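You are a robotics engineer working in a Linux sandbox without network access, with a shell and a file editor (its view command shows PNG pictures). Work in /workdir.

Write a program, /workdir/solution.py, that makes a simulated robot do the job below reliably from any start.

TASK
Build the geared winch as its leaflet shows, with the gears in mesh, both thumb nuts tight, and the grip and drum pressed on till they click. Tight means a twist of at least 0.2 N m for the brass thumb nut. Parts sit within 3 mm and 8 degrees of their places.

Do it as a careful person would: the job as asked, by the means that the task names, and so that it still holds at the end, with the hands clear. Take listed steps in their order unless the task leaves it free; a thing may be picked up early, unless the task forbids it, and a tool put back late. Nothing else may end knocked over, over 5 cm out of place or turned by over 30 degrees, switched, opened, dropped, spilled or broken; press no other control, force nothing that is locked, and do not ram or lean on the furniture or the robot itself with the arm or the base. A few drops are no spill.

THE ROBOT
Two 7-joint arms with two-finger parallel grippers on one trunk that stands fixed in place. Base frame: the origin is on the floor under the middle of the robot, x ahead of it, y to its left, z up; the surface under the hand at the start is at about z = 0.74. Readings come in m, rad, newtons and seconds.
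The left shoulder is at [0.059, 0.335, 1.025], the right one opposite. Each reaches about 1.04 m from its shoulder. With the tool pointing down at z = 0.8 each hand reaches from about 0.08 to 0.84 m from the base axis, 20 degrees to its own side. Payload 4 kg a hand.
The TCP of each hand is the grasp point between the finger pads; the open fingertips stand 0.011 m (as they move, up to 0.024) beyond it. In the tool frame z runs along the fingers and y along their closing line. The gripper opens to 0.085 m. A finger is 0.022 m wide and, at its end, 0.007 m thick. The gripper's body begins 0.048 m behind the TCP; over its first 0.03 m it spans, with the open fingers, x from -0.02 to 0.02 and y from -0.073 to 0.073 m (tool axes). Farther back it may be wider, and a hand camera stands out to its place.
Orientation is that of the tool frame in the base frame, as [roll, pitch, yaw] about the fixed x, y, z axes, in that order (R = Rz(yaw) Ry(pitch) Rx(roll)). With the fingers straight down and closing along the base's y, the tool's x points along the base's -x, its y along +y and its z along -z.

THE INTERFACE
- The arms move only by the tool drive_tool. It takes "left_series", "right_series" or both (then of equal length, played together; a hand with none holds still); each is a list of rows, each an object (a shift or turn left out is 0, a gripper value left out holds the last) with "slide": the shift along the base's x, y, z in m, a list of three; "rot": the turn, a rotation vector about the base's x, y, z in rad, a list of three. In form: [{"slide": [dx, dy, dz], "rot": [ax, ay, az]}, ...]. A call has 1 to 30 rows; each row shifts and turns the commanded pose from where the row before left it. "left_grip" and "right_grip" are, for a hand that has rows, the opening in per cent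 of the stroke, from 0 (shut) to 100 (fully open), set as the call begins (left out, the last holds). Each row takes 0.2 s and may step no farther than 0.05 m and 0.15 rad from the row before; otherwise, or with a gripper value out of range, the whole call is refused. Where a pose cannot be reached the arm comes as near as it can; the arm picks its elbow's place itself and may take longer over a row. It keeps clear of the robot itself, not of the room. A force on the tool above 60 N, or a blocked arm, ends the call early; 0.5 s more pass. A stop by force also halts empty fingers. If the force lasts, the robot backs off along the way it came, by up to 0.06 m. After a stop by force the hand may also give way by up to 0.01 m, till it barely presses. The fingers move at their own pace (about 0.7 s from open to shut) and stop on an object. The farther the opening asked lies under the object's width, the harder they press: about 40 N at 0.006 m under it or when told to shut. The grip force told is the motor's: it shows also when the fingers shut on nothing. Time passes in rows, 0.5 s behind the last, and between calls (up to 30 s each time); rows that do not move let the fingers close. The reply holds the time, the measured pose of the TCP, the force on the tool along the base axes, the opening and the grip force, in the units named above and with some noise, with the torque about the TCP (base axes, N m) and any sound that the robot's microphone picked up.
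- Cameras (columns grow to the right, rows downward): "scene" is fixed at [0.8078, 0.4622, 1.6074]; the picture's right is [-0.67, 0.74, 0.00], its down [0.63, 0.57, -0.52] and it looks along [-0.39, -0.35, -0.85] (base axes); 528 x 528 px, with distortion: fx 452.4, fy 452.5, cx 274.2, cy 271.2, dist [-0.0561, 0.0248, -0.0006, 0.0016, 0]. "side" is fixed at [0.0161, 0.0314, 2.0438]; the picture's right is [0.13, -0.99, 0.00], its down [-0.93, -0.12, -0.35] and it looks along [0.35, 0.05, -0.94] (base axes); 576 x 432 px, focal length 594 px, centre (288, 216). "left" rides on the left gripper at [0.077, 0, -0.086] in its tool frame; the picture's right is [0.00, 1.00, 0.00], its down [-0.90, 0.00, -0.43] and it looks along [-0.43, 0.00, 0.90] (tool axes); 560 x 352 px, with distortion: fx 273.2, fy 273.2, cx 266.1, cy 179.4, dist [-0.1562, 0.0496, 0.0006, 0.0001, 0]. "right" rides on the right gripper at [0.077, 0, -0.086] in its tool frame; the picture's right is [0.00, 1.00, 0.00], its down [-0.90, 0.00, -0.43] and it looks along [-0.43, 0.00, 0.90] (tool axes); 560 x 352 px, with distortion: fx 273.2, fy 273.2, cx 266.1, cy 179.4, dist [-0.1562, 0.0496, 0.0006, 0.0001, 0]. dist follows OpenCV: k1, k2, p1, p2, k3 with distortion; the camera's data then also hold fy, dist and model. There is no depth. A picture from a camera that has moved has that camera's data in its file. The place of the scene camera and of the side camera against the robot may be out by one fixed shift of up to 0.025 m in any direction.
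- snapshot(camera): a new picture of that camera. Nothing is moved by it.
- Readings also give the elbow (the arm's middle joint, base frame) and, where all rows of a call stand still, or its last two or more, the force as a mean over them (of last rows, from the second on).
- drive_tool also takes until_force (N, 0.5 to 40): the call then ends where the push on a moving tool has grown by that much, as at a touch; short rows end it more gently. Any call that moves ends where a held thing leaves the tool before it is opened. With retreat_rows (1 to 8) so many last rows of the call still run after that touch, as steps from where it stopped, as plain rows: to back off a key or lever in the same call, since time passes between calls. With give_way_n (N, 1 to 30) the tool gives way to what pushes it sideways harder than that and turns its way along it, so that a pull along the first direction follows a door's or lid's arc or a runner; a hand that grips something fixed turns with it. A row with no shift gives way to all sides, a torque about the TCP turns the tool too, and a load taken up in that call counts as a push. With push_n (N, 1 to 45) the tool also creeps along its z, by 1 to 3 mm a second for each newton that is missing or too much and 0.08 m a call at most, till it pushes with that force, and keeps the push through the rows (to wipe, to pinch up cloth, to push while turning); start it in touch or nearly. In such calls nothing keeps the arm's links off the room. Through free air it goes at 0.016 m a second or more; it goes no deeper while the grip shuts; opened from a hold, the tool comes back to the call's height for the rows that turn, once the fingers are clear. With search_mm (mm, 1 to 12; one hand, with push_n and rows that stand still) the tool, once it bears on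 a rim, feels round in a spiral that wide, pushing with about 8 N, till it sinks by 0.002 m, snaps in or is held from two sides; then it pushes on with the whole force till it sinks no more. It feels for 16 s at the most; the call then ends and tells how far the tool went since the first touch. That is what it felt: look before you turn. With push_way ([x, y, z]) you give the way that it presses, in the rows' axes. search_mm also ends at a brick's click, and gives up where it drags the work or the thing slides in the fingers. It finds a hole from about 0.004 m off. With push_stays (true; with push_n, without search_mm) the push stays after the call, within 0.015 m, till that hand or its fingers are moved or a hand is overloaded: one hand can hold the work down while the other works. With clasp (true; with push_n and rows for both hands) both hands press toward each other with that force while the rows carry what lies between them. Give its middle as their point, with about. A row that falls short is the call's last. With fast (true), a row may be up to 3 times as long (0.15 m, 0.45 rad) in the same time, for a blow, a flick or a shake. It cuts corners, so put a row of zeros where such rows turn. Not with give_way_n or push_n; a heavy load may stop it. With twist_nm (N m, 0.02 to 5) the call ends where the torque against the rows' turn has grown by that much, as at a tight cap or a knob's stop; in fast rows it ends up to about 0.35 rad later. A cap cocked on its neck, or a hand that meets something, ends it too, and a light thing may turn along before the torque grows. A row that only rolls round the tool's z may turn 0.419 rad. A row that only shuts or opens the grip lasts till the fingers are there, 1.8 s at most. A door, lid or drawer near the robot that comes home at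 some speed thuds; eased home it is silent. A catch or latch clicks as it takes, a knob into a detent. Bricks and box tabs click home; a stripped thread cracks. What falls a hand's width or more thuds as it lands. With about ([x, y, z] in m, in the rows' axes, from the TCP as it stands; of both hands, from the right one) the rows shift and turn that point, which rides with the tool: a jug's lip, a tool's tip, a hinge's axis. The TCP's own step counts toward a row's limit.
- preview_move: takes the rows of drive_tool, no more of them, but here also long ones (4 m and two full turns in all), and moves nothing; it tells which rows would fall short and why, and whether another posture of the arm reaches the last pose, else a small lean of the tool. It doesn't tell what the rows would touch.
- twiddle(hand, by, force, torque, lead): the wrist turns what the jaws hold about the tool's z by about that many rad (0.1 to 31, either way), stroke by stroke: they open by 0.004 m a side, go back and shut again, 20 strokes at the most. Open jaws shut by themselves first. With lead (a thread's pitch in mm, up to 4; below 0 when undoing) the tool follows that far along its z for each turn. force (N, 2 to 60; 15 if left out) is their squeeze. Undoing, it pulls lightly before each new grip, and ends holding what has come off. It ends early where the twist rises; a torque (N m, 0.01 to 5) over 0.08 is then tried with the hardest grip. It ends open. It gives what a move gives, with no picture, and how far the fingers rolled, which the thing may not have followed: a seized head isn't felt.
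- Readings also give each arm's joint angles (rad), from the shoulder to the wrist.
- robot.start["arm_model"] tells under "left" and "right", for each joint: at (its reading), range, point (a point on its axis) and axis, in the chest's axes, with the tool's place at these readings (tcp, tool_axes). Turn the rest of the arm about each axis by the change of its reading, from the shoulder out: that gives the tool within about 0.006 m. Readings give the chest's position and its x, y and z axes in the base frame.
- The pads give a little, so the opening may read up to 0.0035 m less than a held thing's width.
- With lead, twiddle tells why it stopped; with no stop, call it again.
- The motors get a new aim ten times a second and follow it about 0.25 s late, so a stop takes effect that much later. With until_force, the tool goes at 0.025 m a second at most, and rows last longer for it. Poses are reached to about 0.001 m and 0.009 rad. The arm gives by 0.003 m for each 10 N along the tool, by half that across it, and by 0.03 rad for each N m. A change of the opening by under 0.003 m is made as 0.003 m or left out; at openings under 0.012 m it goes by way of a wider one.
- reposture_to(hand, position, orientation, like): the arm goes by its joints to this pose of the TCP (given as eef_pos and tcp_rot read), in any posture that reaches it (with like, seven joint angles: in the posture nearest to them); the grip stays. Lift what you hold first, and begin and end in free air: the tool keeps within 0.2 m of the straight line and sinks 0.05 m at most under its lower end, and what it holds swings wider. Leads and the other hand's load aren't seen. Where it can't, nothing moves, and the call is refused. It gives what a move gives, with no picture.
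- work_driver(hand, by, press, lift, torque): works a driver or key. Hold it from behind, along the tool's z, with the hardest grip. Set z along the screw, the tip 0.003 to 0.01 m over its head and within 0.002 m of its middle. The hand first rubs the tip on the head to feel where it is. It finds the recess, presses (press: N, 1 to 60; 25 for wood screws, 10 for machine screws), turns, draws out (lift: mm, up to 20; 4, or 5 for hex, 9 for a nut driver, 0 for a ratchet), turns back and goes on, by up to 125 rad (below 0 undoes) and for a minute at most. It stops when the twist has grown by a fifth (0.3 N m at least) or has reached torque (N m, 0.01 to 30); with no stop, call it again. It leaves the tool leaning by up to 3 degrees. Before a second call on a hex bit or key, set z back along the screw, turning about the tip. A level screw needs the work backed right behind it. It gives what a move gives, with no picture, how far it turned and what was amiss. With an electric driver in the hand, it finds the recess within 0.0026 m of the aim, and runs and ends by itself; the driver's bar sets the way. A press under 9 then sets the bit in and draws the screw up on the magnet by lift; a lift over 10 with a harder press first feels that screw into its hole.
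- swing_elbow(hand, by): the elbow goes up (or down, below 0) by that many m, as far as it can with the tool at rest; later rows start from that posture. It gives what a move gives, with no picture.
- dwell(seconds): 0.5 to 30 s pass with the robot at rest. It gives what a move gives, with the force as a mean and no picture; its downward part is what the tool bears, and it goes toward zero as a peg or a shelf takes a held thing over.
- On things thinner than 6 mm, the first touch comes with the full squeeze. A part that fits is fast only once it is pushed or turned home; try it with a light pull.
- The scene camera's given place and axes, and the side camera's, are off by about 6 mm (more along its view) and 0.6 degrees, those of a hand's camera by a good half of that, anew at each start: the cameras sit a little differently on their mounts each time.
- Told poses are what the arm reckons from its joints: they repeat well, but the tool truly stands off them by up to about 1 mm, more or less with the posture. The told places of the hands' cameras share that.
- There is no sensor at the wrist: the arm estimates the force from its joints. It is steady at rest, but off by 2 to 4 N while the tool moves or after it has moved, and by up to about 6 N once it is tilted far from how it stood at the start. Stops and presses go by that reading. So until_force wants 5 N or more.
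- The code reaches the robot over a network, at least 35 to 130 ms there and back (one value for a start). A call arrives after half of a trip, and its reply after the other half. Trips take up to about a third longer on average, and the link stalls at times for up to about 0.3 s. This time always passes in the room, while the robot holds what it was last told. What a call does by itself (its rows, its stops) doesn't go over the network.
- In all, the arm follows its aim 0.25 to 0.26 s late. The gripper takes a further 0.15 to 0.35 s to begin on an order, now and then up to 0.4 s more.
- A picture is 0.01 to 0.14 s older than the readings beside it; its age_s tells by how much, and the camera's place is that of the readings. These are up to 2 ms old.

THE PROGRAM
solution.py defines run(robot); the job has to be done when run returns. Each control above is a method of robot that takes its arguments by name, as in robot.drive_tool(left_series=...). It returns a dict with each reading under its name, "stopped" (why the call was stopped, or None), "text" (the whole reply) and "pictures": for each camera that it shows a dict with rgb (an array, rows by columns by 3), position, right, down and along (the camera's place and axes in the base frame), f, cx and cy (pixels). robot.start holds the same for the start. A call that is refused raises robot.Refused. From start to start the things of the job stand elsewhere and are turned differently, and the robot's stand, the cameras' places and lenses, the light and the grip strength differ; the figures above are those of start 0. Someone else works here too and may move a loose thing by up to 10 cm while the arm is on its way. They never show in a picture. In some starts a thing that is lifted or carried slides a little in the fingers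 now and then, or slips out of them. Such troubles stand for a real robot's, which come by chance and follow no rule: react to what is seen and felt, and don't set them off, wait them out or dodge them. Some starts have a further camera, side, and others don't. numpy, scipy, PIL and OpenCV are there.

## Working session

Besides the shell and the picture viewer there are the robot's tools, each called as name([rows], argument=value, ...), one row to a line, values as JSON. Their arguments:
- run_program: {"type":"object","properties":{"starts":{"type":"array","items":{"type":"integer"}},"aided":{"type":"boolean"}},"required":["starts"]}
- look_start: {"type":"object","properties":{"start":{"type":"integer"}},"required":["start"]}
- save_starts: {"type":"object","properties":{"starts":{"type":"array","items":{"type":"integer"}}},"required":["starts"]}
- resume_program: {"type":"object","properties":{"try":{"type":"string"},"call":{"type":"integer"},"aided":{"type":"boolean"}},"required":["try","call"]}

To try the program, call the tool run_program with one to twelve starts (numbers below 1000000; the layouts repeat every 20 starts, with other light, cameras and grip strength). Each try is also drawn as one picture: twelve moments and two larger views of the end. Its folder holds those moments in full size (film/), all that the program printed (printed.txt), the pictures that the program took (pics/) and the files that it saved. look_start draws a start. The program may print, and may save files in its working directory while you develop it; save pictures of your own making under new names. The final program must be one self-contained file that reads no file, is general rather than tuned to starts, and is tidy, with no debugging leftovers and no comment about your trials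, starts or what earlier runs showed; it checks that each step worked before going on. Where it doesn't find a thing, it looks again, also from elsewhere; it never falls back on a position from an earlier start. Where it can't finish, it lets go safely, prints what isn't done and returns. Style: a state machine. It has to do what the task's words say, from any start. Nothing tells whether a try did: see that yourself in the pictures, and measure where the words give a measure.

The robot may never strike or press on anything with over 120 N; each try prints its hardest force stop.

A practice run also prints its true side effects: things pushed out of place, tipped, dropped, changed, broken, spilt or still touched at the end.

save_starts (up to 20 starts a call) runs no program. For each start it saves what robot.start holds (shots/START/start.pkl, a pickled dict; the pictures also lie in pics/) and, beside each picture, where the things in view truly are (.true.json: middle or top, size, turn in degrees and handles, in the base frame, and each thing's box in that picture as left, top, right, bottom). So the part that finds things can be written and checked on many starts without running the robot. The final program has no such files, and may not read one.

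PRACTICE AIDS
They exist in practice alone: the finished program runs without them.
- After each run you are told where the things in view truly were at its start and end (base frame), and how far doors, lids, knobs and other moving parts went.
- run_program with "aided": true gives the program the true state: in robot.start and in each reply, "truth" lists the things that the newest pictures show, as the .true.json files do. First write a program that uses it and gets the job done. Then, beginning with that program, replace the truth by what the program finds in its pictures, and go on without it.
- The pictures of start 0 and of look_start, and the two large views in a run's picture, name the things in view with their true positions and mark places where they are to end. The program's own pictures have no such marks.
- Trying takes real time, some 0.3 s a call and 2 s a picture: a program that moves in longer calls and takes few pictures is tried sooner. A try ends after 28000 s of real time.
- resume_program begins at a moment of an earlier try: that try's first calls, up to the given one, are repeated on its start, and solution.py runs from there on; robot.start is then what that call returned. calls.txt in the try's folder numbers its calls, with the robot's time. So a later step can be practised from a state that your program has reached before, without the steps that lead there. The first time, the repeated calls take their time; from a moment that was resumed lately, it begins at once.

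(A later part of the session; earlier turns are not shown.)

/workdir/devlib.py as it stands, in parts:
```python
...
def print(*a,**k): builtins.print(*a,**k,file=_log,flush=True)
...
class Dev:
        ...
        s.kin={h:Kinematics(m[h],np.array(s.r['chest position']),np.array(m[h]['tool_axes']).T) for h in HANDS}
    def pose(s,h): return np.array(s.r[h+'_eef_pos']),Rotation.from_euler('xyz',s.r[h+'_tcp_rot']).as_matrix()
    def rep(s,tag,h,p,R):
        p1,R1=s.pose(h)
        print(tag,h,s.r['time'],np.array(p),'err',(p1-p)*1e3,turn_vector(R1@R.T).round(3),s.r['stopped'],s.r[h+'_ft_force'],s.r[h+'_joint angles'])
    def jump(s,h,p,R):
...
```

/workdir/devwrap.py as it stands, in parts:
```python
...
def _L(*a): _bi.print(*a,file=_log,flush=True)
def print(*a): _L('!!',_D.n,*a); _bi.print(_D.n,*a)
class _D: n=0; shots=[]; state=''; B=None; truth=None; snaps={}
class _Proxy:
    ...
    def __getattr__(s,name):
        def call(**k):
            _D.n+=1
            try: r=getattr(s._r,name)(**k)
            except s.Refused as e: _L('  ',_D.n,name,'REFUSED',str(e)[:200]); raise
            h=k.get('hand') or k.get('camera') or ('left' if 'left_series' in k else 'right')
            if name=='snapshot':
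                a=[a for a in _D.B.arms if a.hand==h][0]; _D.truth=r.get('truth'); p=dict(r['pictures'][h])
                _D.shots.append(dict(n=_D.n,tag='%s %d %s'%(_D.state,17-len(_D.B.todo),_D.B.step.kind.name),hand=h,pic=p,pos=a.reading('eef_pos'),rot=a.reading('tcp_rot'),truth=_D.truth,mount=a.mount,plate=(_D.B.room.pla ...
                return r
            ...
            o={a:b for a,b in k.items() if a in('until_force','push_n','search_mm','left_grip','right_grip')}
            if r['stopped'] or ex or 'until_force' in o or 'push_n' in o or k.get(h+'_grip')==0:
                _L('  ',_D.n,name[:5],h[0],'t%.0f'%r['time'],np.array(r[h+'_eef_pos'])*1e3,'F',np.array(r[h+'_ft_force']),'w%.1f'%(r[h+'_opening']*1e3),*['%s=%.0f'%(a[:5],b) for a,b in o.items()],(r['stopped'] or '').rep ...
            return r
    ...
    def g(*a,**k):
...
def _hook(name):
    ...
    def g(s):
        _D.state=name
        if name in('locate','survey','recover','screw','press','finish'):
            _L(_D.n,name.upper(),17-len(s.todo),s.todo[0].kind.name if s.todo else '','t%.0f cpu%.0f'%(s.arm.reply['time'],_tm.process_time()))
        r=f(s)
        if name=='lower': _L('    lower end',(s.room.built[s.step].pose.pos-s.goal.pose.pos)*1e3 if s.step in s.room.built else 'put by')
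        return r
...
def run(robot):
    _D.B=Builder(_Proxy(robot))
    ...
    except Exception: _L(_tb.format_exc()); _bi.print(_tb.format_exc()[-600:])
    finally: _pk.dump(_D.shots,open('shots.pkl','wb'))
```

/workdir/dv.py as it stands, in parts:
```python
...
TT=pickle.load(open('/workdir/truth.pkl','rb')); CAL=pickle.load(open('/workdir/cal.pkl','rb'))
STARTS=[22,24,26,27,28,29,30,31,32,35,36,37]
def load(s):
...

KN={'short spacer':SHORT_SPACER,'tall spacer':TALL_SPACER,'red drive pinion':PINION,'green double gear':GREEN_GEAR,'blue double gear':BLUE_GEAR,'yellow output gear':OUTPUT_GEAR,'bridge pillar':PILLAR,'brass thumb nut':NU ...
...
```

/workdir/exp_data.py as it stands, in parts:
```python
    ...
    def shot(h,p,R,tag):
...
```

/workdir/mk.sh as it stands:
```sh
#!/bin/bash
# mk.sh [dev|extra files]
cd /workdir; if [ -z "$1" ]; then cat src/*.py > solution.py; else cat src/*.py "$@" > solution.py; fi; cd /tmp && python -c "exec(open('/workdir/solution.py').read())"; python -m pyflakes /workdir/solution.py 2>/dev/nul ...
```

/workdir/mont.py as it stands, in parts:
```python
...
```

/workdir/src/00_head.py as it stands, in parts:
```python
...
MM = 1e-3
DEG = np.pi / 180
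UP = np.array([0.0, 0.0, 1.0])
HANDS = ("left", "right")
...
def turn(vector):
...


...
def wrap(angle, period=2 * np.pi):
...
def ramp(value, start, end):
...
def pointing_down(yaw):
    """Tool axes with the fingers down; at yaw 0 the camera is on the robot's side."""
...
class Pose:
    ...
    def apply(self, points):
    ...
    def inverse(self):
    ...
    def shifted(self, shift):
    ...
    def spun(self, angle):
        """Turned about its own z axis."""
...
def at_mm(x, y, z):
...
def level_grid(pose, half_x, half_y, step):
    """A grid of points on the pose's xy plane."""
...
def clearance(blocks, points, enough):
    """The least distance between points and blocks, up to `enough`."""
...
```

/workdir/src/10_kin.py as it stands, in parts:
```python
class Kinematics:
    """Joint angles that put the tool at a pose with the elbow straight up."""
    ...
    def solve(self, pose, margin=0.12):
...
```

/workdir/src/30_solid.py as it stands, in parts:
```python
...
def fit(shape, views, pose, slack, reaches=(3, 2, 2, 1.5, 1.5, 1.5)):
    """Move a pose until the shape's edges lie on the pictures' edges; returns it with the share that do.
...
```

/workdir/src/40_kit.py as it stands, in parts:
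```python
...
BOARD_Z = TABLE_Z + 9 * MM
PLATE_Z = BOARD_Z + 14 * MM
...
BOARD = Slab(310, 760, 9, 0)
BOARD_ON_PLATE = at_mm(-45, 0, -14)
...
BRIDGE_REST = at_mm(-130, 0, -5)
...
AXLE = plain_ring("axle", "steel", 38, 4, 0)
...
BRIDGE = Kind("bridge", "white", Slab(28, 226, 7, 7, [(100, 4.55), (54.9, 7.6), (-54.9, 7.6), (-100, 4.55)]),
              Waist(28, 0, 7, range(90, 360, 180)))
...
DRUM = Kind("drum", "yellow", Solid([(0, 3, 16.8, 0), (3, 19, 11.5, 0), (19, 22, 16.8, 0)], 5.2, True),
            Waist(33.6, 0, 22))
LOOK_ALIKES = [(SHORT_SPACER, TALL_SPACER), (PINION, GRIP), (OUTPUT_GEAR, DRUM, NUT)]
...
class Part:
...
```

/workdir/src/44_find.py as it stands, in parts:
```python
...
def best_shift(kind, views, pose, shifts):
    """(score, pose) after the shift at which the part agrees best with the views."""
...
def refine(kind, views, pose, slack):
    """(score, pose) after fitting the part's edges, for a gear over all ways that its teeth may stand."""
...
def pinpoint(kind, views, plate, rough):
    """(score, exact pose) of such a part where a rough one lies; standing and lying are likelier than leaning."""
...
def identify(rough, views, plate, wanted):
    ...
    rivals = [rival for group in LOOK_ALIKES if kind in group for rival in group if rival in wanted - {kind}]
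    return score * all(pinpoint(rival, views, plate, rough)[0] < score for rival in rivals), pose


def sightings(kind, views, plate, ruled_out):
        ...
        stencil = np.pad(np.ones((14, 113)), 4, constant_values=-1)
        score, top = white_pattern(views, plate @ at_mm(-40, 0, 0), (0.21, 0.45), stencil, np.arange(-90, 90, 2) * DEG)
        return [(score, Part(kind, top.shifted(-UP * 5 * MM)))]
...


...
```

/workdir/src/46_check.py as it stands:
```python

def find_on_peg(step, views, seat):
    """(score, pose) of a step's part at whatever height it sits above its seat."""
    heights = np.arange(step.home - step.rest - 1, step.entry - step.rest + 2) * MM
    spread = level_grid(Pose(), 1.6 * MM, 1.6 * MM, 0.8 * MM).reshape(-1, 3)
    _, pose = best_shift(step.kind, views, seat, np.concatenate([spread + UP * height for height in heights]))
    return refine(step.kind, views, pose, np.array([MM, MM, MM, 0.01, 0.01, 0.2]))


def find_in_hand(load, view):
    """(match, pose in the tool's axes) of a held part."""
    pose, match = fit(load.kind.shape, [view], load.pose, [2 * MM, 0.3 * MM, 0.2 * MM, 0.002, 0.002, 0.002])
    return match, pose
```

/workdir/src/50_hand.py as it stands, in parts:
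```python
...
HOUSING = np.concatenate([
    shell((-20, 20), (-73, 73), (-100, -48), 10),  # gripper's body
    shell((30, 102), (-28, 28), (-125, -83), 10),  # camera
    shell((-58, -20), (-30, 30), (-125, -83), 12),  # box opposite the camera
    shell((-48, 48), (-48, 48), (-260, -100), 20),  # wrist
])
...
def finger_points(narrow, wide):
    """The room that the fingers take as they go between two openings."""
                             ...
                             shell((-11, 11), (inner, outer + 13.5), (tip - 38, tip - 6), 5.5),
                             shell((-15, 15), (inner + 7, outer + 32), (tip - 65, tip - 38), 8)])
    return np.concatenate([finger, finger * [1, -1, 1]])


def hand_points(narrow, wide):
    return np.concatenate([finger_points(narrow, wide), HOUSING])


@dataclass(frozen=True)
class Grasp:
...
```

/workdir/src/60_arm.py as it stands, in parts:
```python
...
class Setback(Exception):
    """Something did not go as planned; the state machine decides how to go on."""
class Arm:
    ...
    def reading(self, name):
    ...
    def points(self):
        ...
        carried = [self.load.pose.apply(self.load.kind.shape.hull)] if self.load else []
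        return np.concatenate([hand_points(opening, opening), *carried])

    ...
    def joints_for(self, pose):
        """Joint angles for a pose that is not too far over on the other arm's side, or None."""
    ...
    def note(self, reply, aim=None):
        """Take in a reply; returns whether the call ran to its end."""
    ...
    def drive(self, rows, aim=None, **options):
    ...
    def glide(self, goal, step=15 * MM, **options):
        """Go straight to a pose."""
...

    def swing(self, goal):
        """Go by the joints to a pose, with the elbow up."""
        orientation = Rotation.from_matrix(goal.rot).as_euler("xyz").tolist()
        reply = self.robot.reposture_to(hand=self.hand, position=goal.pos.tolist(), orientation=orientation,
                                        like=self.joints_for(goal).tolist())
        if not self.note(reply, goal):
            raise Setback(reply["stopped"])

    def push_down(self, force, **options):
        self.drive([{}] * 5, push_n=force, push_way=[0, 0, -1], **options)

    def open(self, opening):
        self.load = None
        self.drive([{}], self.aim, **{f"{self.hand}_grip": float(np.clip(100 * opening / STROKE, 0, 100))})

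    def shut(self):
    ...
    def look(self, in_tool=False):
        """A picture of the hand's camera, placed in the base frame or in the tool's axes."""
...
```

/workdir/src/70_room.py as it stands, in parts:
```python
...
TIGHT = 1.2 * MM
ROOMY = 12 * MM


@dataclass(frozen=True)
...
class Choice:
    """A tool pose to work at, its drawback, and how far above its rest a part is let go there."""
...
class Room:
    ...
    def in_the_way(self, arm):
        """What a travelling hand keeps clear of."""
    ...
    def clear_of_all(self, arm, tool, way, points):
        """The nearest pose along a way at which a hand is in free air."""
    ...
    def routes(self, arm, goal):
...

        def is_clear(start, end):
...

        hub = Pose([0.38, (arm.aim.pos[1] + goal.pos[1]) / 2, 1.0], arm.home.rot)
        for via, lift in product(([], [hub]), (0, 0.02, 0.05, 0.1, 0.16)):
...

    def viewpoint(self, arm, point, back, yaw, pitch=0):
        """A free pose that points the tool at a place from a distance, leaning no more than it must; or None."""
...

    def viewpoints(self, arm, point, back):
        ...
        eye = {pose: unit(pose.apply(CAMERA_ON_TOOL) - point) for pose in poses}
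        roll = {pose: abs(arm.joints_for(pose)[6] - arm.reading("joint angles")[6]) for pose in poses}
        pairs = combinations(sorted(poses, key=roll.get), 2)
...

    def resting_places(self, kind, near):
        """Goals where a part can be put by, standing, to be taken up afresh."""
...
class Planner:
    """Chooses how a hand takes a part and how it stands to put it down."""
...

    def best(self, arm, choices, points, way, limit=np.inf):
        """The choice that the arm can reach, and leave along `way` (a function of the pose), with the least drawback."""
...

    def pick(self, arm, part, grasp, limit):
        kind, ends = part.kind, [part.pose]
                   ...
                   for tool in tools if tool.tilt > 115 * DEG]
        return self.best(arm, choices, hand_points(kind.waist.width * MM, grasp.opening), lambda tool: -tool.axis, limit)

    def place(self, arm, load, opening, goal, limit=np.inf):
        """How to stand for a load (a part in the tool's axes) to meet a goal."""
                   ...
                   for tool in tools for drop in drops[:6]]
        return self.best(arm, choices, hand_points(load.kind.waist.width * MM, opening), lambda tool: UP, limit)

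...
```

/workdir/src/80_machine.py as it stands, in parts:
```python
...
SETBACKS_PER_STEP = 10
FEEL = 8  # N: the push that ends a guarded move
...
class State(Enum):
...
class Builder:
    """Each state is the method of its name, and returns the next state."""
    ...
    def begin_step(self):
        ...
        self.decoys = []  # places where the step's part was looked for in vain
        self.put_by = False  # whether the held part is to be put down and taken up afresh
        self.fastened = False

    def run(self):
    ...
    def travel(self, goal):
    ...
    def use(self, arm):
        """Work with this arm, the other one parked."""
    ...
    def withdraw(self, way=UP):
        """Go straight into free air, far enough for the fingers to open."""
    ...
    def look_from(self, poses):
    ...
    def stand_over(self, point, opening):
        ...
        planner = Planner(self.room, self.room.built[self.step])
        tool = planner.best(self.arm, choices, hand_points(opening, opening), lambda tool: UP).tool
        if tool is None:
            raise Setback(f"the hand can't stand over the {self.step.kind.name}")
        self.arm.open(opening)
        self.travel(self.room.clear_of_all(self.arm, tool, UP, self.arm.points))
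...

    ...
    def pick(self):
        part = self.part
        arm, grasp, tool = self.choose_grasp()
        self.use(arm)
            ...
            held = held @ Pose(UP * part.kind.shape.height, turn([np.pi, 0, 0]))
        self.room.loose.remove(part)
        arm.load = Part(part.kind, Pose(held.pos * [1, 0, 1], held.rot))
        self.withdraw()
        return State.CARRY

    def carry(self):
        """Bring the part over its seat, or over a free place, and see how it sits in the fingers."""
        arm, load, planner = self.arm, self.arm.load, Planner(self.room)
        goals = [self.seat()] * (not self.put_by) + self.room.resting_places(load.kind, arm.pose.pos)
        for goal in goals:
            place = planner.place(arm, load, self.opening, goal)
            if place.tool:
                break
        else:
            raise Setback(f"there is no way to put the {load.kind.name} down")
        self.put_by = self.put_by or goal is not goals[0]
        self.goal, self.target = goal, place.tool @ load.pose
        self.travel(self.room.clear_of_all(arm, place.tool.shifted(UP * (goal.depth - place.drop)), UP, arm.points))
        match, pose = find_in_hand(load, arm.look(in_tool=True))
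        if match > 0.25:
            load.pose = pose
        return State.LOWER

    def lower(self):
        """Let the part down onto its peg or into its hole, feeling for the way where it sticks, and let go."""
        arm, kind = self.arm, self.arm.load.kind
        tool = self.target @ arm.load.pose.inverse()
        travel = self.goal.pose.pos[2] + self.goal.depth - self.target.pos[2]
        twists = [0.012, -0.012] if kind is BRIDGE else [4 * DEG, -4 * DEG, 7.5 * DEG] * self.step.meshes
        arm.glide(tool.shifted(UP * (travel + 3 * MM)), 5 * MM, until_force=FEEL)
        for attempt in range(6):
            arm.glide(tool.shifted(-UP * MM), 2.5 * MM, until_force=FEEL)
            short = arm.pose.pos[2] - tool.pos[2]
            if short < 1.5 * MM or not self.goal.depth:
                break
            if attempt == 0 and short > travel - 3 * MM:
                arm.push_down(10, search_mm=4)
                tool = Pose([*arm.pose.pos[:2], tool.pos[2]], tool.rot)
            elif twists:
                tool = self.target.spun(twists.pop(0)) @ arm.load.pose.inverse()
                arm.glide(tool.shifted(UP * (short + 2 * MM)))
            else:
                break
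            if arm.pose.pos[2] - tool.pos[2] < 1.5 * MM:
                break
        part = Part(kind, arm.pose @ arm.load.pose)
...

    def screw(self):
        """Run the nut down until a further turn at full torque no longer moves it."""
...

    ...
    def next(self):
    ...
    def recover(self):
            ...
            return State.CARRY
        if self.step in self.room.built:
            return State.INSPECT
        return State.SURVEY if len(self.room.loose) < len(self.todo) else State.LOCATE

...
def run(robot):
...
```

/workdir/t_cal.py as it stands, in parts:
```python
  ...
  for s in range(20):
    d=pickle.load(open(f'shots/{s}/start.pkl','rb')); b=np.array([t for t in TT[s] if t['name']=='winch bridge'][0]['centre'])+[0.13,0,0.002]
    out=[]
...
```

```bash
cd /workdir; df -h . | tail -1; cat > t_riv.py <<'E'
exec(open('/workdir/dv.py').read())
res={}
for s in STARTS[int(sys.argv[1])::2]:
    V,P=load(s); tags=[]
    for v in V:
        if v.shot['tag'].startswith('close') and 'rack' not in v.shot['tag'] and v.shot['tag'] not in tags: tags.append(v.shot['tag'])
    for tag in tags:
        vs=[v for v in V if v.shot['tag']==tag]; name=' '.join(tag.split()[1:-2]); xy=np.array(list(map(float,tag.split()[-2:]))); k=KN[name]
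        G=[g for g in LOOK_ALIKES if k in g]
        if not G: continue
        sc={r:pinpoint(r,vs,P,Part(r,Pose(np.r_[xy+[0.002,-0.002],BOARD_Z])))[0] for r in G[0]}
        res.setdefault(k.name,[]).append('%.2f/'%sc[k]+'/'.join('%.2f'%sc[r] for r in sc if r is not k))
for k in res: print(k,' '.join(sorted(res[k])))
E
python t_riv.py 0 > /tmp/a0 & python t_riv.py 1 > /tmp/a1; wait; cat /tmp/a0 /tmp/a1
```

```text
/dev/vda        252G  1.9G   80G   3% /
short spacer 0.84/0.55 0.93/0.55 0.99/0.55 1.14/0.67 1.17/0.60 1.19/0.64
thumb nut 0.92/0.20/0.31 0.96/0.21/0.41 0.99/0.22/0.42 1.07/0.21/0.34 1.08/0.15/0.39 1.09/0.19/0.31 1.11/0.20/0.39 1.16/0.17/0.32
yellow output gear 0.02/0.02/0.02 0.69/0.27/0.27 0.97/0.32/0.48 1.02/0.31/0.28 1.03/0.30/0.42
red grip 0.63/0.22 0.79/0.23 0.87/0.23 0.93/0.28
tall spacer 0.87/0.52 1.12/0.60
thumb nut 0.83/0.19/0.20 0.96/0.48/0.38 1.00/0.21/0.27 1.04/0.17/0.31 1.06/0.47/0.36 1.09/0.20/0.42 1.09/0.58/0.33 1.11/0.21/0.31 1.18/0.27/0.33
short spacer 1.06/0.57 1.10/0.63 1.15/0.64 1.18/0.64
yellow output gear 0.66/0.27/0.32 0.98/0.27/0.26 1.03/0.27/0.31 1.06/0.30/0.27
red grip 0.81/0.18 0.87/0.23 0.93/0.28 0.98/0.30
tall spacer 0.99/0.55 1.09/0.78 1.12/0.80
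red pinion 0.67/0.47 0.70/0.43
```

```bash
cd /workdir; python - <<'E'
def sub(p,a,b):
    s=open(p).read(); assert s.count(a)==1,(p,a,s.count(a)); open(p,'w').write(s.replace(a,b))
H='src/50_hand.py'
sub(H,'(-100, -48), 10)','(-100, -48), 12)'); sub(H,'(-125, -83), 10)','(-125, -83), 12)'); sub(H,'(-260, -100), 20)','(-260, -100), 12)')
sub(H,'(tip - 65, tip - 38), 8)','(tip - 65, tip - 38), 6.5)')
sub(H,'''def hand_points(narrow, wide):
    return np.concatenate([finger_points(narrow, wide), HOUSING])


''','')
A='src/60_arm.py'
sub(A,'np.concatenate([hand_points(opening, opening), *carried])','np.concatenate([finger_points(opening, opening), HOUSING, *carried])')
sub(A,'''        """Go by the joints to a pose, with the elbow up."""
        orientation = Rotation.from_matrix(goal.rot).as_euler("xyz").tolist()
        reply = self.robot.reposture_to(hand=self.hand, position=goal.pos.tolist(), orientation=orientation,
                                        like=self.joints_for(goal).tolist())
        if not self.note(reply, goal):
            raise Setback(reply["stopped"])
''','''        """Go by the joints to a pose, with the elbow up."""
        joints = self.joints_for(goal)
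        change = (joints - self.reading("joint angles")) * self.kinematics.signs
        if abs(change[:6]).max() < 0.03 and abs(change[6]) > 0.3:
            count, sense = int(abs(change[6]) / 0.3) + 1, self.kinematics.upright[2, 2]
            rows = [{"rot": (self.aim.axis * sense * change[6] / count).tolist()}] * count
            arrived = self.drive(rows + [{}], self.aim.spun(sense * change[6]))
        else:
            orientation = Rotation.from_matrix(goal.rot).as_euler("xyz").tolist()
            arrived = self.note(self.robot.reposture_to(hand=self.hand, position=goal.pos.tolist(),
                                                        orientation=orientation, like=joints.tolist()), goal)
        if not arrived:
            raise Setback(self.reply["stopped"])
''')
R='src/70_room.py'
sub(R,'''        hub = Pose([0.38''','''        hub = Pose([0.38''')
E
python - <<'E'
exec(open('/workdir/dv.py').read())
st=pickle.load(open('/workdir/shots/0/start.pkl','rb'))
for h in HANDS:
    k=Kinematics(st['arm_model'][h],np.array(st['chest position'])); print(k.signs,k.upright.round(2),k.limits.round(2).tolist())
    p=Pose([0.5,0,0.9],pointing_down(np.pi)); print(k.solve(p),k.solve(p.spun(0.5)))
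print(len(HOUSING),len(finger_points(0.015,0.027)))
E
```

```text
[-1.  1.  1.  1.  1.  1.  1.] [[-1. -0. -0.]
 [ 0. -1. -0.]
 [-0. -0.  1.]] [[-3.05, 3.05], [-2.2, 2.2], [-3.05, 3.05], [0.03, 2.53], [-3.05, 3.05], [-2.04, 2.04], [-3.05, 3.05]]
[ 0.644  0.691  0.     1.34   0.     1.11  -0.643] [ 0.644  0.691  0.     1.34   0.     1.11  -0.143]
[ 1.  1. -1.  1. -1.  1. -1.] [[-1. -0. -0.]
 [ 0. -1. -0.]
 [-0. -0.  1.]] [[-3.05, 3.05], [-2.2, 2.2], [-3.05, 3.05], [0.03, 2.53], [-3.05, 3.05], [-2.04, 2.04], [-3.05, 3.05]]
[ 0.644  0.691 -0.     1.34  -0.     1.111 -0.644] [ 0.644  0.691 -0.     1.34  -0.     1.111 -1.144]
1118 804
```

```bash
cd /workdir; cat > ed.py <<'E'
def sub(p,a,b):
    p='/workdir/'+p; s=open(p).read(); assert s.count(a)==1,(p,a,s.count(a)); open(p,'w').write(s.replace(a,b))
def between(p,a,b,new):
    p='/workdir/'+p; s=open(p).read(); assert s.count(a)==1,(p,a,s.count(a)); i=s.index(a); j=s.index(b,i+len(a)) if b else len(s); open(p,'w').write(s[:i]+new+s[j:])
H,A,R,M,F,K,C='src/50_hand.py','src/60_arm.py','src/70_room.py','src/80_machine.py','src/44_find.py','src/40_kit.py','src/46_check.py'
E
python - <<'E'
exec(open('/workdir/ed.py').read())
between(A,'    def swing(self, goal):','    def push_down','''    def roll_to(self, goal):
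        """The turn about the tool's z that brings the last joint to its angle at a pose."""
        return (self.joints_for(goal)[6] - self.reading("joint angles")[6]) * self.kinematics.signs[6]

    def swing(self, goal):
        """Go by the joints to a pose, with the elbow up; a mere roll is quicker in rows."""
        joints, roll = self.joints_for(goal), self.roll_to(goal)
        if abs(roll) > 0.3 and np.allclose(self.aim.spun(roll).apply(HOUSING), goal.apply(HOUSING), 0, 8 * MM):
            roll += wrap((self.aim.inverse() @ goal).heading - roll)
            count = int(abs(roll) / 0.3) + 1
            arrived = self.drive([{"rot": (self.aim.axis * roll / count).tolist()}] * count + [{}], self.aim.spun(roll))
        else:
            orientation = Rotation.from_matrix(goal.rot).as_euler("xyz").tolist()
            arrived = self.note(self.robot.reposture_to(hand=self.hand, position=goal.pos.tolist(),
                                                        orientation=orientation, like=joints.tolist()), goal)
        if not arrived:
            raise Setback(self.reply["stopped"])

''')
between(R,'        hub = Pose([0.38','    def viewpoint(','''        if arm.joints_for(goal) is None:
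            return
        hub = Pose([0.38, (arm.aim.pos[1] + goal.pos[1]) / 2, 1.0], arm.home.rot)
        rolls = [arm.roll_to(goal), 0] if abs(arm.roll_to(goal)) > 0.5 else [0]
        for via, lift, roll in product(([], [hub]), (0, 0.02, 0.05, 0.1, 0.16), rolls):
            start, end = arm.aim.shifted(UP * lift), goal.shifted(UP * lift)
            stops = [start] * bool(lift) + [start.spun(roll)] * bool(roll) + via + [end] * bool(lift) + [goal]
            joints = [arm.reading("joint angles"), *map(arm.joints_for, stops)]
            if all(j is not None for j in joints) and all(is_clear(*pair) for pair in pairwise(joints)):
                yield stops

''')
sub(R,'roll = {pose: abs(arm.joints_for(pose)[6] - arm.reading("joint angles")[6]) for pose in poses}','roll = {pose: abs(arm.roll_to(pose)) for pose in poses}')
between(R,'    def best(self','    def pick(','''    def best(self, arm, choices, fingers, way=None, limit=np.inf):
        """The choice with the least drawback that the arm can reach, and leave along a way or else backwards."""
        best = Choice(cost=limit)
        for choice in sorted(choices, key=lambda choice: choice.cost):
            if choice.cost >= best.cost - 0.1:
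                break
            tool = choice.tool
            away = tool.shifted(0.08 * (-tool.axis if way is None else way))
            if arm.joints_for(tool) is None or arm.joints_for(away) is None:
                continue
            if clearance(self.surfaces, tool.apply(fingers), TIGHT) < TIGHT:
                continue
            room = clearance(self.things, tool.apply(fingers), ROOMY)
            cost = choice.cost + ramp(room, ROOMY, TIGHT) ** 2 + 0.03 * abs(arm.roll_to(tool))
            if room >= TIGHT and cost < best.cost:
                housing = np.concatenate([tool.apply(HOUSING), away.apply(HOUSING)])
                if clearance(self.surfaces + self.things, housing, ROOMY) >= ROOMY / 2:
                    best = Choice(tool, cost, choice.drop)
        return best if best.tool else Choice()

''')
sub(R,'hand_points(kind.waist.width * MM, grasp.opening), lambda tool: -tool.axis, limit)','finger_points(kind.waist.width * MM, grasp.opening), limit=limit)')
sub(R,'hand_points(load.kind.waist.width * MM, opening), lambda tool: UP, limit)','finger_points(load.kind.waist.width * MM, opening), UP, limit)')
sub(M,'hand_points(opening, opening), lambda tool: UP)','finger_points(opening, opening))')
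sub(F,'pinpoint(rival, views, plate, rough)[0] < score for','pinpoint(rival, views, plate, rough)[0] < score + 0.1 for')
sub(F,'plate @ at_mm(-40, 0, 0), (0.21, 0.45)','plate @ at_mm(-90, 0, 0), (0.2, 0.34)')
between(C,'def find_on_peg','','''def find_on_peg(step, views, seat):
    """(score, pose) of a step's part at whatever height it sits above its seat."""
    heights = np.arange(step.home - step.rest - 1, step.entry - step.rest + 2) * MM
    spread = level_grid(Pose(), 0.8 * MM, 0.8 * MM, 0.8 * MM).reshape(-1, 3)
    _, pose = best_shift(step.kind, views, seat, np.concatenate([spread + UP * height for height in heights]))
    return refine(step.kind, views, pose, np.array([0.3 * MM, 0.3 * MM, MM, 0.005, 0.005, 0.2]))


def find_in_hand(load, view):
    """(match, pose in the tool's axes) of a held part."""
    pose, match = fit(load.kind.shape, [view], load.pose, [2 * MM, 0.3 * MM, 0.2 * MM, 0.002, 0.002, 0.002])
    return match, pose
''')
sub(M,'''        self.put_by = False  # whether the held part is to be put down and taken up afresh
''','''        self.put_by = False  # whether the held part is to be put down and taken up afresh
        self.perched = False  # whether the part hangs on its peg above its seat
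''')
sub(M,'''        self.room.loose.remove(part)
        arm.load =''','''        self.room.loose.remove(part)
        self.put_by = False
        arm.load =''')
sub(M,'''        part = self.part
        arm, grasp''','''        part, self.perched = self.part, False
        arm, grasp''')
between(M,'    def carry(self):','    def screw(','''    def carry(self):
        """Bring the part over its seat, or over a free place, and see how it sits in the fingers."""
        arm, load, planner = self.arm, self.arm.load, Planner(self.room)
        seat, others = self.seat(), self.room.resting_places(load.kind, arm.pose.pos)
        for goal in [*others, seat] if self.put_by else [seat, *others]:
            if (place := planner.place(arm, load, self.opening, goal)).tool:
                break
        else:
            raise Setback(f"there is no way to put the {load.kind.name} down")
        self.goal, self.target, self.put_by = goal, place.tool @ load.pose, goal is not seat
        self.travel(self.room.clear_of_all(arm, place.tool.shifted(UP * (goal.depth - place.drop)), UP, arm.points))
        find_in_hand(load, arm.look(in_tool=True))
        return State.LOWER

    def lower(self):
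        """Let the part down onto its peg or into its hole, feeling for the way where it sticks, and let go."""
        arm, kind, grasp = self.arm, self.arm.load.kind, self.arm.load.pose.inverse()
        tool, searched = self.target @ grasp, False
        depth = self.goal.pose.pos[2] + self.goal.depth - self.target.pos[2]
        twists = [0.012, -0.012] if kind is BRIDGE else [4 * DEG, -4 * DEG, 7.5 * DEG] * self.step.meshes

        def short():
            return arm.pose.pos[2] - tool.pos[2]

        if arm.glide(tool.shifted(UP * (depth + 3 * MM)), 5 * MM, until_force=FEEL):
            arm.glide(tool.shifted(-UP * MM), 2.5 * MM, until_force=FEEL)
        while self.goal.depth and 1.5 * MM < short() < depth + 8 * MM and (twists or not searched):
            if twists and (searched or short() < depth - 3 * MM):
                tool = self.target.spun(twists.pop(0)) @ grasp
                arm.glide(tool.shifted(UP * (short() + 2 * MM)))
            else:
                arm.push_down(10, search_mm=4)
                tool, searched = Pose([*arm.pose.pos[:2], tool.pos[2]], tool.rot), True
            if short() > 1.5 * MM:
                arm.glide(tool.shifted(-UP * MM), 2.5 * MM, until_force=FEEL)
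        if short() > (max(depth - 3 * MM, 1.5 * MM) if self.goal.depth else 12 * MM):
            raise Setback(f"the {kind.name} does not go down")
        placed = arm.pose @ arm.load.pose
        part = Part(kind, Pose([*placed.pos[:2], self.goal.pose.pos[2]], turn(UP * placed.heading)))
        arm.open(self.opening)
        if self.put_by:
            self.room.loose.append(part)
        else:
            self.room.built[self.step] = part
        self.withdraw()
        return State.LOCATE if self.put_by else State.INSPECT

    def inspect(self):
        """See from both sides of the plate that the part sits where it belongs."""
        step, room = self.step, self.room
        part = room.built[step]
        seat = Pose([*part.pose.pos[:2], self.seat().pose.pos[2]], part.pose.rot)
        views = self.look_from([
            next(filter(None, (room.viewpoint(self.arm, part.middle, 0.08, yaw * self.arm.side, pitch)
                               for pitch, yaw in product((-15, 0), yaws))), None)
            for yaws in ((180, 150, 210, 120, 240), (30, 330, 60, 300))])
        score, pose = find_on_peg(step, views, seat)
        part.pose = Pose([*seat.pos[:2], pose.pos[2]], turn(UP * pose.heading))
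        if score < 0.25:
            del room.built[step]
            raise Setback(f"the {step.kind.name} is not on its seat")
        if step.fastening and not self.fastened:
            return State[step.fastening.upper()]
        if pose.pos[2] - self.arm.plate.pos[2] > (step.home + 4) * MM:
            self.fastened, self.perched = False, not step.fastening
            raise Setback(f"the {step.kind.name} sits too high")
        return State.NEXT

''')
sub(M,'''        if self.step in self.room.built:
            return State.INSPECT
''','''        if self.perched:
            self.part = self.room.built.pop(self.step)
            self.room.loose.append(self.part)
            return State.PICK
        if self.step in self.room.built:
            return State.INSPECT
''')
W='devwrap.py'
sub(W,"p=dict(r['pictures'][h])","p=dict(r['pictures'][h]); p['rgb']=cv2.imencode('.png',p['rgb'])[1]")
sub(W,"'t%.0f cpu%.0f'%(s.arm.reply['time'],_tm.process_time())","'t%.0f real%.0f'%(s.arm.reply['time'],_tm.time()-_T0)")
sub(W,"class _D:","_T0=_tm.time()\nclass _D:")
sub(W,"finally: _pk.dump(_D.shots,open('shots.pkl','wb'))","""finally:
        for i in range(0,len(_D.shots),90): _pk.dump(_D.shots[i:i+90],open('shots%d.pkl'%(i//90),'wb'))""")
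sub(W,"if r['stopped'] or ex or 'until_force' in o or 'push_n' in o or k.get(h+'_grip')==0:","if r['stopped'] or ex or 'push_n' in o or k.get(h+'_grip')==0:")
sub(W,"(r['stopped'] or '').replace('the force on the tool changed by as much as was asked','FELT')[:110]","(r['stopped'] or '').replace('the force on the tool changed by as much as was asked','FELT').split('; the commanded')[0][:130]")
sub(W,"if name=='lower': _L('    lower end',(s.room.built[s.step].pose.pos-s.goal.pose.pos)*1e3 if s.step in s.room.built else 'put by')","if name=='lower': _L('    lower end',(s.room.built[s.step].pose.pos-s.goal.pose.pos)*1e3 if s.step in s.room.built else 'put by','drop %.0f'%((s.target.pos-s.goal.pose.pos)[2]*1e3))")
E
cat > mock.py <<'E'
# offline dry run: ideal robot, perception replaced by truth. python mock.py layouts...
exec(open('/workdir/dv.py').read())
import time
class Refused(Exception): pass
class Mock:
    Refused=Refused
    def __init__(s,n):
        s.start=pickle.load(open('/workdir/shots/%d/start.pkl'%n,'rb')); s.r=dict(s.start); s.r['stopped']=None; s.r['text']=''; s.t=0; s.calls=Counter()
        s.k={h:Kinematics(s.start['arm_model'][h],np.array(s.start['chest position'])) for h in HANDS}
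    def pose(s,h): return Pose(s.r[h+'_eef_pos'],Rotation.from_euler('xyz',s.r[h+'_tcp_rot']).as_matrix())
    def put(s,h,p):
        s.r[h+'_eef_pos']=p.pos; s.r[h+'_tcp_rot']=Rotation.from_matrix(p.rot).as_euler('xyz'); j=s.k[h].solve(p,0)
        if j is not None: s.r[h+'_joint angles']=j
        return dict(s.r)
    def reposture_to(s,hand,position,orientation,like):
        s.t+=0.7+abs(np.array(like)-s.r[hand+'_joint angles']).max()*2.9; s.calls['r']+=1
        return s.put(hand,Pose(position,Rotation.from_euler('xyz',orientation).as_matrix()))
    def drive_tool(s,**k):
        h='left' if 'left_series' in k else 'right'; p=s.pose(h); s.t+=0.5+0.2*len(k[h+'_series']); s.calls['d']+=1; assert len(k[h+'_series'])<=30
        for r in k[h+'_series']:
            assert np.linalg.norm(r.get('slide',0))<=0.05 and np.linalg.norm(r.get('rot',0))<=0.419
            p=Pose(p.pos+r.get('slide',0),turn(r.get('rot',[0,0,0]))@p.rot)
        if h+'_grip' in k: s.r[h+'_opening']=k[h+'_grip']/100*0.085 or (s.B.part.kind.waist.width*MM if s.B.step not in s.B.room.built else 0)
        r=s.put(h,p); r['text']='heard: snap' if 'push_n' in k else ''; return r
    def twiddle(s,**k): r=dict(s.r); r['stopped']='torque'; r['text']='fingers rolled: 0.0'; return r
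    def snapshot(s,camera): s.calls['s']+=1; return s.start
def true_parts(n,P):
    out=[]
    for t in TT[n]:
        k=KN.get(t['name'])
        if k and k is not AXLE:
            c=np.array(t['centre']); rel=(P@BOARD_ON_PLATE).inverse().apply(c)[:2]; i=np.argmax(abs(rel)-BOARD.half); o=np.zeros(3); o[i]=np.sign(rel[i])
            rot=turn(np.cross(UP,o)*(t['tilt']%180)*DEG); out.append(Part(k,Pose(c-rot[:,2]*k.shape.height/2,rot)))
    spots=Room([]); spots.plate=P; spots.loose=out+[Part(BRIDGE,P@BRIDGE_REST)]
    return out+[Part(DRUM,spots.resting_places(DRUM,P.pos)[0].pose)]
for n in map(int,sys.argv[1:]):
    b=[t for t in TT[n] if t['name']=='winch bridge'][0]['centre']; P=Pose([b[0]+0.13,b[1],PLATE_Z]); parts=true_parts(n,P)
    find_plate=lambda v:P; calibrate=lambda v,p:(np.zeros(6),P,0.1 if len(v)>=6 else 9); sightings=lambda *a:[]
    find_leaflet=lambda v,p:(P@at_mm(172,0,-23)); likeliest=lambda k,s:parts; identify=lambda r,*a:(1,r.pose); allow_for_board=lambda *a:0
    find_on_peg=lambda st,v,seat:(1 if len(v)==2 else 0,seat.shifted(UP*(st.home-st.rest)*MM*B.fastened)); find_in_hand=lambda l,v:(1,l.pose)
    m=Mock(n); B=m.B=Builder(m); t0=time.time(); notes=[]
    _c=Builder.choose_grasp
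    def cg(s):
        t=time.time(); a,g,tool=_c(s)
        if g.cost>0.5 or time.time()-t>3: notes.append('%s %s lean%.0f tilt%.0f %.0fs'%(s.part.kind.name[:7],a.hand[0],180-g.tool.tilt/DEG,180-tool.tilt/DEG,time.time()-t))
        return a,g,tool
    Builder.choose_grasp=cg; B.run(); Builder.choose_grasp=_c
    print(n,'t%.0f'%m.t,dict(m.calls),'%.0fs'%(time.time()-t0),notes,flush=True)
E
./mk.sh devwrap.py; python mock.py 0 1 2 3 4 5 6 7 8 9 > /tmp/a0 2>&1 & python mock.py 10 11 12 13 14 15 16 17 18 19 > /tmp/a1 2>&1; wait; cat /tmp/a0 /tmp/a1 | grep -v "winch is built"
```

```text
PRESS: the hand can't stand over the red grip
PRESS: the hand can't stand over the red grip
PRESS: the hand can't stand over the red grip
PRESS: the hand can't stand over the red grip
PRESS: the hand can't stand over the red grip
PRESS: the hand can't stand over the red grip
PRESS: the hand can't stand over the red grip
PRESS: the hand can't stand over the red grip
PRESS: the hand can't stand over the red grip
PRESS: the hand can't stand over the red grip
PRESS: the hand can't stand over the red grip
Not done: red grip, drum
0 t888 {'r': 161, 'd': 396, 's': 126} 11s []
1 t862 {'r': 153, 'd': 397, 's': 117} 11s ['yellow  r lean30 tilt14 0s']
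SCREW: the hand can't stand over the thumb nut
SCREW: the hand can't stand over the thumb nut
SCREW: the hand can't stand over the thumb nut
SCREW: the hand can't stand over the thumb nut
SCREW: the hand can't stand over the thumb nut
SCREW: the hand can't stand over the thumb nut
SCREW: the hand can't stand over the thumb nut
SCREW: the hand can't stand over the thumb nut
SCREW: the hand can't stand over the thumb nut
SCREW: the hand can't stand over the thumb nut
SCREW: the hand can't stand over the thumb nut
Not done: thumb nut, red grip, drum
2 t839 {'r': 149, 'd': 376, 's': 121} 11s []
3 t851 {'r': 153, 'd': 389, 's': 115} 10s ['short s l lean10 tilt10 1s']
CARRY: the left arm has no free way
CARRY: the left arm has no free way
CARRY: the left arm has no free way
CARRY: the left arm has no free way
CARRY: the left arm has no free way
CARRY: the left arm has no free way
CARRY: the left arm has no free way
CARRY: the left arm has no free way
CARRY: the left arm has no free way
CARRY: the left arm has no free way
CARRY: the left arm has no free way
FINISH: the left arm has no free way
Not done: red pinion, green double gear, blue double gear, yellow output gear, pillar, pillar, bridge, thumb nut, thumb nut, red grip, drum
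4 t357 {'r': 65, 'd': 166, 's': 54} 4s []
5 t857 {'r': 156, 'd': 386, 's': 115} 9s []
PRESS: the hand can't stand over the red grip
PRESS: the hand can't stand over the red grip
PRESS: the hand can't stand over the red grip
PRESS: the hand can't stand over the red grip
PRESS: the hand can't stand over the red grip
PRESS: the hand can't stand over the red grip
PRESS: the hand can't stand over the red grip
PRESS: the hand can't stand over the red grip
PRESS: the hand can't stand over the red grip
PRESS: the hand can't stand over the red grip
PRESS: the hand can't stand over the red grip
Not done: red grip, drum
6 t895 {'r': 163, 'd': 404, 's': 128} 10s ['red gri r lean30 tilt3 0s']
7 t870 {'r': 155, 'd': 396, 's': 119} 11s ['tall sp l lean30 tilt60 2s', 'yellow  r lean30 tilt10 0s']
8 t860 {'r': 153, 'd': 393, 's': 119} 10s ['green d r lean20 tilt5 0s', 'blue do r lean10 tilt4 0s']
CARRY: the left arm has no free way
9 t921 {'r': 163, 'd': 418, 's': 124} 12s ['short s l lean10 tilt10 1s', 'blue do r lean10 tilt10 0s', 'pillar l lean30 tilt60 2s', 'thumb n l lean20 tilt10 0s']
CARRY: the left arm has no free way
CARRY: the left arm has no free way
CARRY: the left arm has no free way
CARRY: the left arm has no free way
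CARRY: the left arm has no free way
CARRY: the left arm has no free way
CARRY: the left arm has no free way
CARRY: the left arm has no free way
CARRY: the left arm has no free way
CARRY: the left arm has no free way
CARRY: the left arm has no free way
FINISH: the left arm has no free way
Not done: pillar, pillar, bridge, thumb nut, thumb nut, red grip, drum
10 t551 {'r': 98, 'd': 245, 's': 76} 8s ['pillar l lean50 tilt40 1s']
INSPECT: the left arm has no free way
INSPECT: the left arm has no free way
INSPECT: the left arm has no free way
INSPECT: the left arm has no free way
INSPECT: the left arm has no free way
INSPECT: the left arm has no free way
INSPECT: the left arm has no free way
INSPECT: the left arm has no free way
INSPECT: the left arm has no free way
INSPECT: the left arm has no free way
INSPECT: the left arm has no free way
Not done: thumb nut, red grip, drum
11 t782 {'r': 145, 'd': 350, 's': 112} 14s ['thumb n l lean50 tilt40 1s']
SCREW: the hand can't stand over the thumb nut
SCREW: the hand can't stand over the thumb nut
SCREW: the hand can't stand over the thumb nut
SCREW: the hand can't stand over the thumb nut
SCREW: the hand can't stand over the thumb nut
SCREW: the hand can't stand over the thumb nut
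SCREW: the hand can't stand over the thumb nut
SCREW: the hand can't stand over the thumb nut
SCREW: the hand can't stand over the thumb nut
SCREW: the hand can't stand over the thumb nut
SCREW: the hand can't stand over the thumb nut
Not done: thumb nut, red grip, drum
12 t888 {'r': 159, 'd': 391, 's': 127} 12s ['short s l lean30 tilt60 2s', 'green d r lean10 tilt4 0s', 'blue do r lean20 tilt6 0s', 'yellow  r lean20 tilt6 0s']
SCREW: the hand can't stand over the thumb nut
SCREW: the hand can't stand over the thumb nut
SCREW: the hand can't stand over the thumb nut
SCREW: the hand can't stand over the thumb nut
SCREW: the hand can't stand over the thumb nut
SCREW: the hand can't stand over the thumb nut
SCREW: the hand can't stand over the thumb nut
SCREW: the hand can't stand over the thumb nut
SCREW: the hand can't stand over the thumb nut
SCREW: the hand can't stand over the thumb nut
SCREW: the hand can't stand over the thumb nut
Not done: thumb nut, red grip, drum
13 t830 {'r': 149, 'd': 369, 's': 119} 9s []
14 t872 {'r': 160, 'd': 390, 's': 117} 10s []
15 t875 {'r': 157, 'd': 395, 's': 119} 10s ['blue do l lean10 tilt7 0s']
16 t880 {'r': 161, 'd': 396, 's': 121} 12s ['short s l lean60 tilt30 2s', 'thumb n l lean50 tilt12 1s']
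17 t862 {'r': 155, 'd': 394, 's': 117} 10s []
18 t852 {'r': 153, 'd': 386, 's': 115} 10s []
SCREW: the hand can't stand over the thumb nut
SCREW: the hand can't stand over the thumb nut
SCREW: the hand can't stand over the thumb nut
SCREW: the hand can't stand over the thumb nut
SCREW: the hand can't stand over the thumb nut
SCREW: the hand can't stand over the thumb nut
SCREW: the hand can't stand over the thumb nut
SCREW: the hand can't stand over the thumb nut
SCREW: the hand can't stand over the thumb nut
SCREW: the hand can't stand over the thumb nut
SCREW: the hand can't stand over the thumb nut
Not done: thumb nut, red grip, drum
19 t823 {'r': 147, 'd': 370, 's': 119} 9s []
```

```bash
cd /workdir; python - <<'E'
exec(open('/workdir/ed.py').read())
sub(R,"away = tool.shifted(0.08 * (-tool.axis if way is None else way))","""leaving = -tool.axis if way is None else way
            away = tool.shifted(leaving * max(HOVER_Z - tool.pos[2], 0.03) / max(leaving[2], 0.7))""")
sub(R,"ROOMY = 12 * MM\n","ROOMY = 12 * MM\nHOVER_Z = 0.875\n")
between(M,"        tool = planner.best(self.arm, choices","        self.arm.open(opening)",'''        fingers = finger_points(opening, opening)
        found = {arm: planner.best(arm, choices, fingers) for arm in self.arms}
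        arm = min(found, key=lambda arm: found[arm].cost + np.linalg.norm(arm.kinematics.shoulder - point)
                  - 0.15 * (arm is self.arm))
        if (tool := found[arm].tool) is None:
            raise Setback(f"no hand can stand over the {self.step.kind.name}")
        self.use(arm)
''')
sub('mock.py',"    Builder.choose_grasp=cg;","""    SETBACKS_PER_STEP=1
    _t=Builder.travel
    def tv(s,goal):
        try: _t(s,goal)
        except Setback:
            a=s.arm; f=lambda p:(p.pos,p.axis,a.joints_for(p),clearance(s.room.in_the_way(a),p.apply(a.points),0.1))
            print('  from',*f(a.aim),'\\n  to',*f(goal)); raise
    Builder.travel=tv; Builder.choose_grasp=cg;""")
sub('mock.py',"Builder.choose_grasp=_c","Builder.choose_grasp=_c; Builder.travel=_t")
E
cat > mm.sh <<'E'
cd /workdir; python mock.py 0 1 2 3 4 5 6 7 8 9 > /tmp/a0 2>&1 & python mock.py 10 11 12 13 14 15 16 17 18 19 > /tmp/a1 2>&1; wait; cat /tmp/a0 /tmp/a1 | grep -v "winch is built" | grep -v "\[\]$" | cut -c1-260
E
python mock.py 4 9 10 11 | cut -c1-200
```

```text
  from [ 0.727 -0.056  0.854] [ 0.123 -0.123 -0.985] None 0.019000000000000586 
  to [0.645 0.124 0.85 ] [-0.    -0.174 -0.985] [ 0.254  0.876  0.     1.156 -0.192  1.073 -1.736] 0.015000000000000027
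CARRY: the left arm has no free way
  from [ 0.727 -0.056  0.854] [ 0.123 -0.123 -0.985] None 0.019000000000000586 
  to [ 0.555 -0.111  0.854] [-0.    -0.174 -0.985] [ 0.664  0.93   0.     1.026 -0.156  1.083 -2.168] 0.01899999999999992
CARRY: the left arm has no free way
  from [ 0.727 -0.056  0.845] [ 0.123 -0.123 -0.985] None 0.020071887315256234 
  to [0.3  0.38 1.  ] [ 0.  0. -1.] [-0.205 -0.093  0.     2.105  0.     1.13   0.205] 0.1
FINISH: the left arm has no free way
Not done: red pinion, green double gear, blue double gear, yellow output gear, pillar, pillar, bridge, thumb nut, thumb nut, red grip, drum
4 t349 {'r': 65, 'd': 157, 's': 54} 5s []
  from [0.527 0.326 0.839] [ 0.    -0.866 -0.5  ] [-0.514  1.005  0.     1.521 -0.87   1.408  2.607] 0.015324857462977529 
  to [ 0.484 -0.196  0.921] [ 0.354  0.354 -0.866] None -0.015707660653531214
CARRY: the left arm has no free way
INSPECT: the thumb nut is not on its seat
  from [ 0.495 -0.185  0.826] [-0. -0. -1.] [ 0.869  1.084  0.     0.763 -0.     1.294 -0.869] -0.09500000000000075 
  to [0.3  0.38 1.  ] [ 0.  0. -1.] [-0.205 -0.093  0.     2.105 -0.     1.129  0.205] 0.1
SURVEY: the left arm has no free way
Not done: thumb nut, red grip, drum
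9 t816 {'r': 143, 'd': 360, 's': 108} 12s ['short s l lean10 tilt10 1s', 'blue do r lean10 tilt10 0s', 'pillar l lean30 tilt60 2s', 'thumb n l lean20 tilt10 0s']
  from [0.658 0.18  0.842] [ 0.643  0.    -0.766] None 0.015324857462979638 
  to [0.545 0.033 0.856] [-0.    -0.766 -0.643] [ 0.123  0.819  0.     1.708 -1.202  0.953 -0.778] 0.015734118977559594
CARRY: the left arm has no free way
  from [0.658 0.18  0.842] [ 0.643  0.    -0.766] None 0.015324857462979638 
  to [0.595 0.213 0.849] [-0.    -0.766 -0.643] [-0.221  0.921  0.     1.475 -0.928  1.204 -0.788] 0.01899999999999992
CARRY: the left arm has no free way
  from [0.658 0.18  0.845] [ 0.643  0.    -0.766] None 0.02027167141670362 
  to [0.3  0.38 1.  ] [ 0.  0. -1.] [-0.205 -0.093  0.     2.105  0.     1.13   0.205] 0.1
FINISH: the left arm has no free way
Not done: pillar, pillar, bridge, thumb nut, thumb nut, red grip, drum
10 t543 {'r': 98, 'd': 236, 's': 76} 7s ['pillar l lean50 tilt40 1s']
  from [0.397 0.325 0.847] [ 0.    -0.643 -0.766] [-0.522  0.629  0.     2.047 -0.724  1.     2.661] 0.01935907801748439 
  to [ 0.434 -0.196  0.915] [ 0.542  0.542 -0.643] None -0.0882862791944482
CARRY: the left arm has no free way
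  from [0.397 0.325 0.847] [ 0.    -0.643 -0.766] [-0.522  0.629  0.     2.047 -0.724  1.     2.661] 0.01935907801748439 
  to [ 0.434 -0.196  0.915] [ 0.542  0.542 -0.643] None -0.0882862791944482
CARRY: the left arm has no free way
Not done: thumb nut, red grip, drum
11 t727 {'r': 130, 'd': 325, 's': 100} 9s ['thumb n l lean50 tilt40 1s']
```

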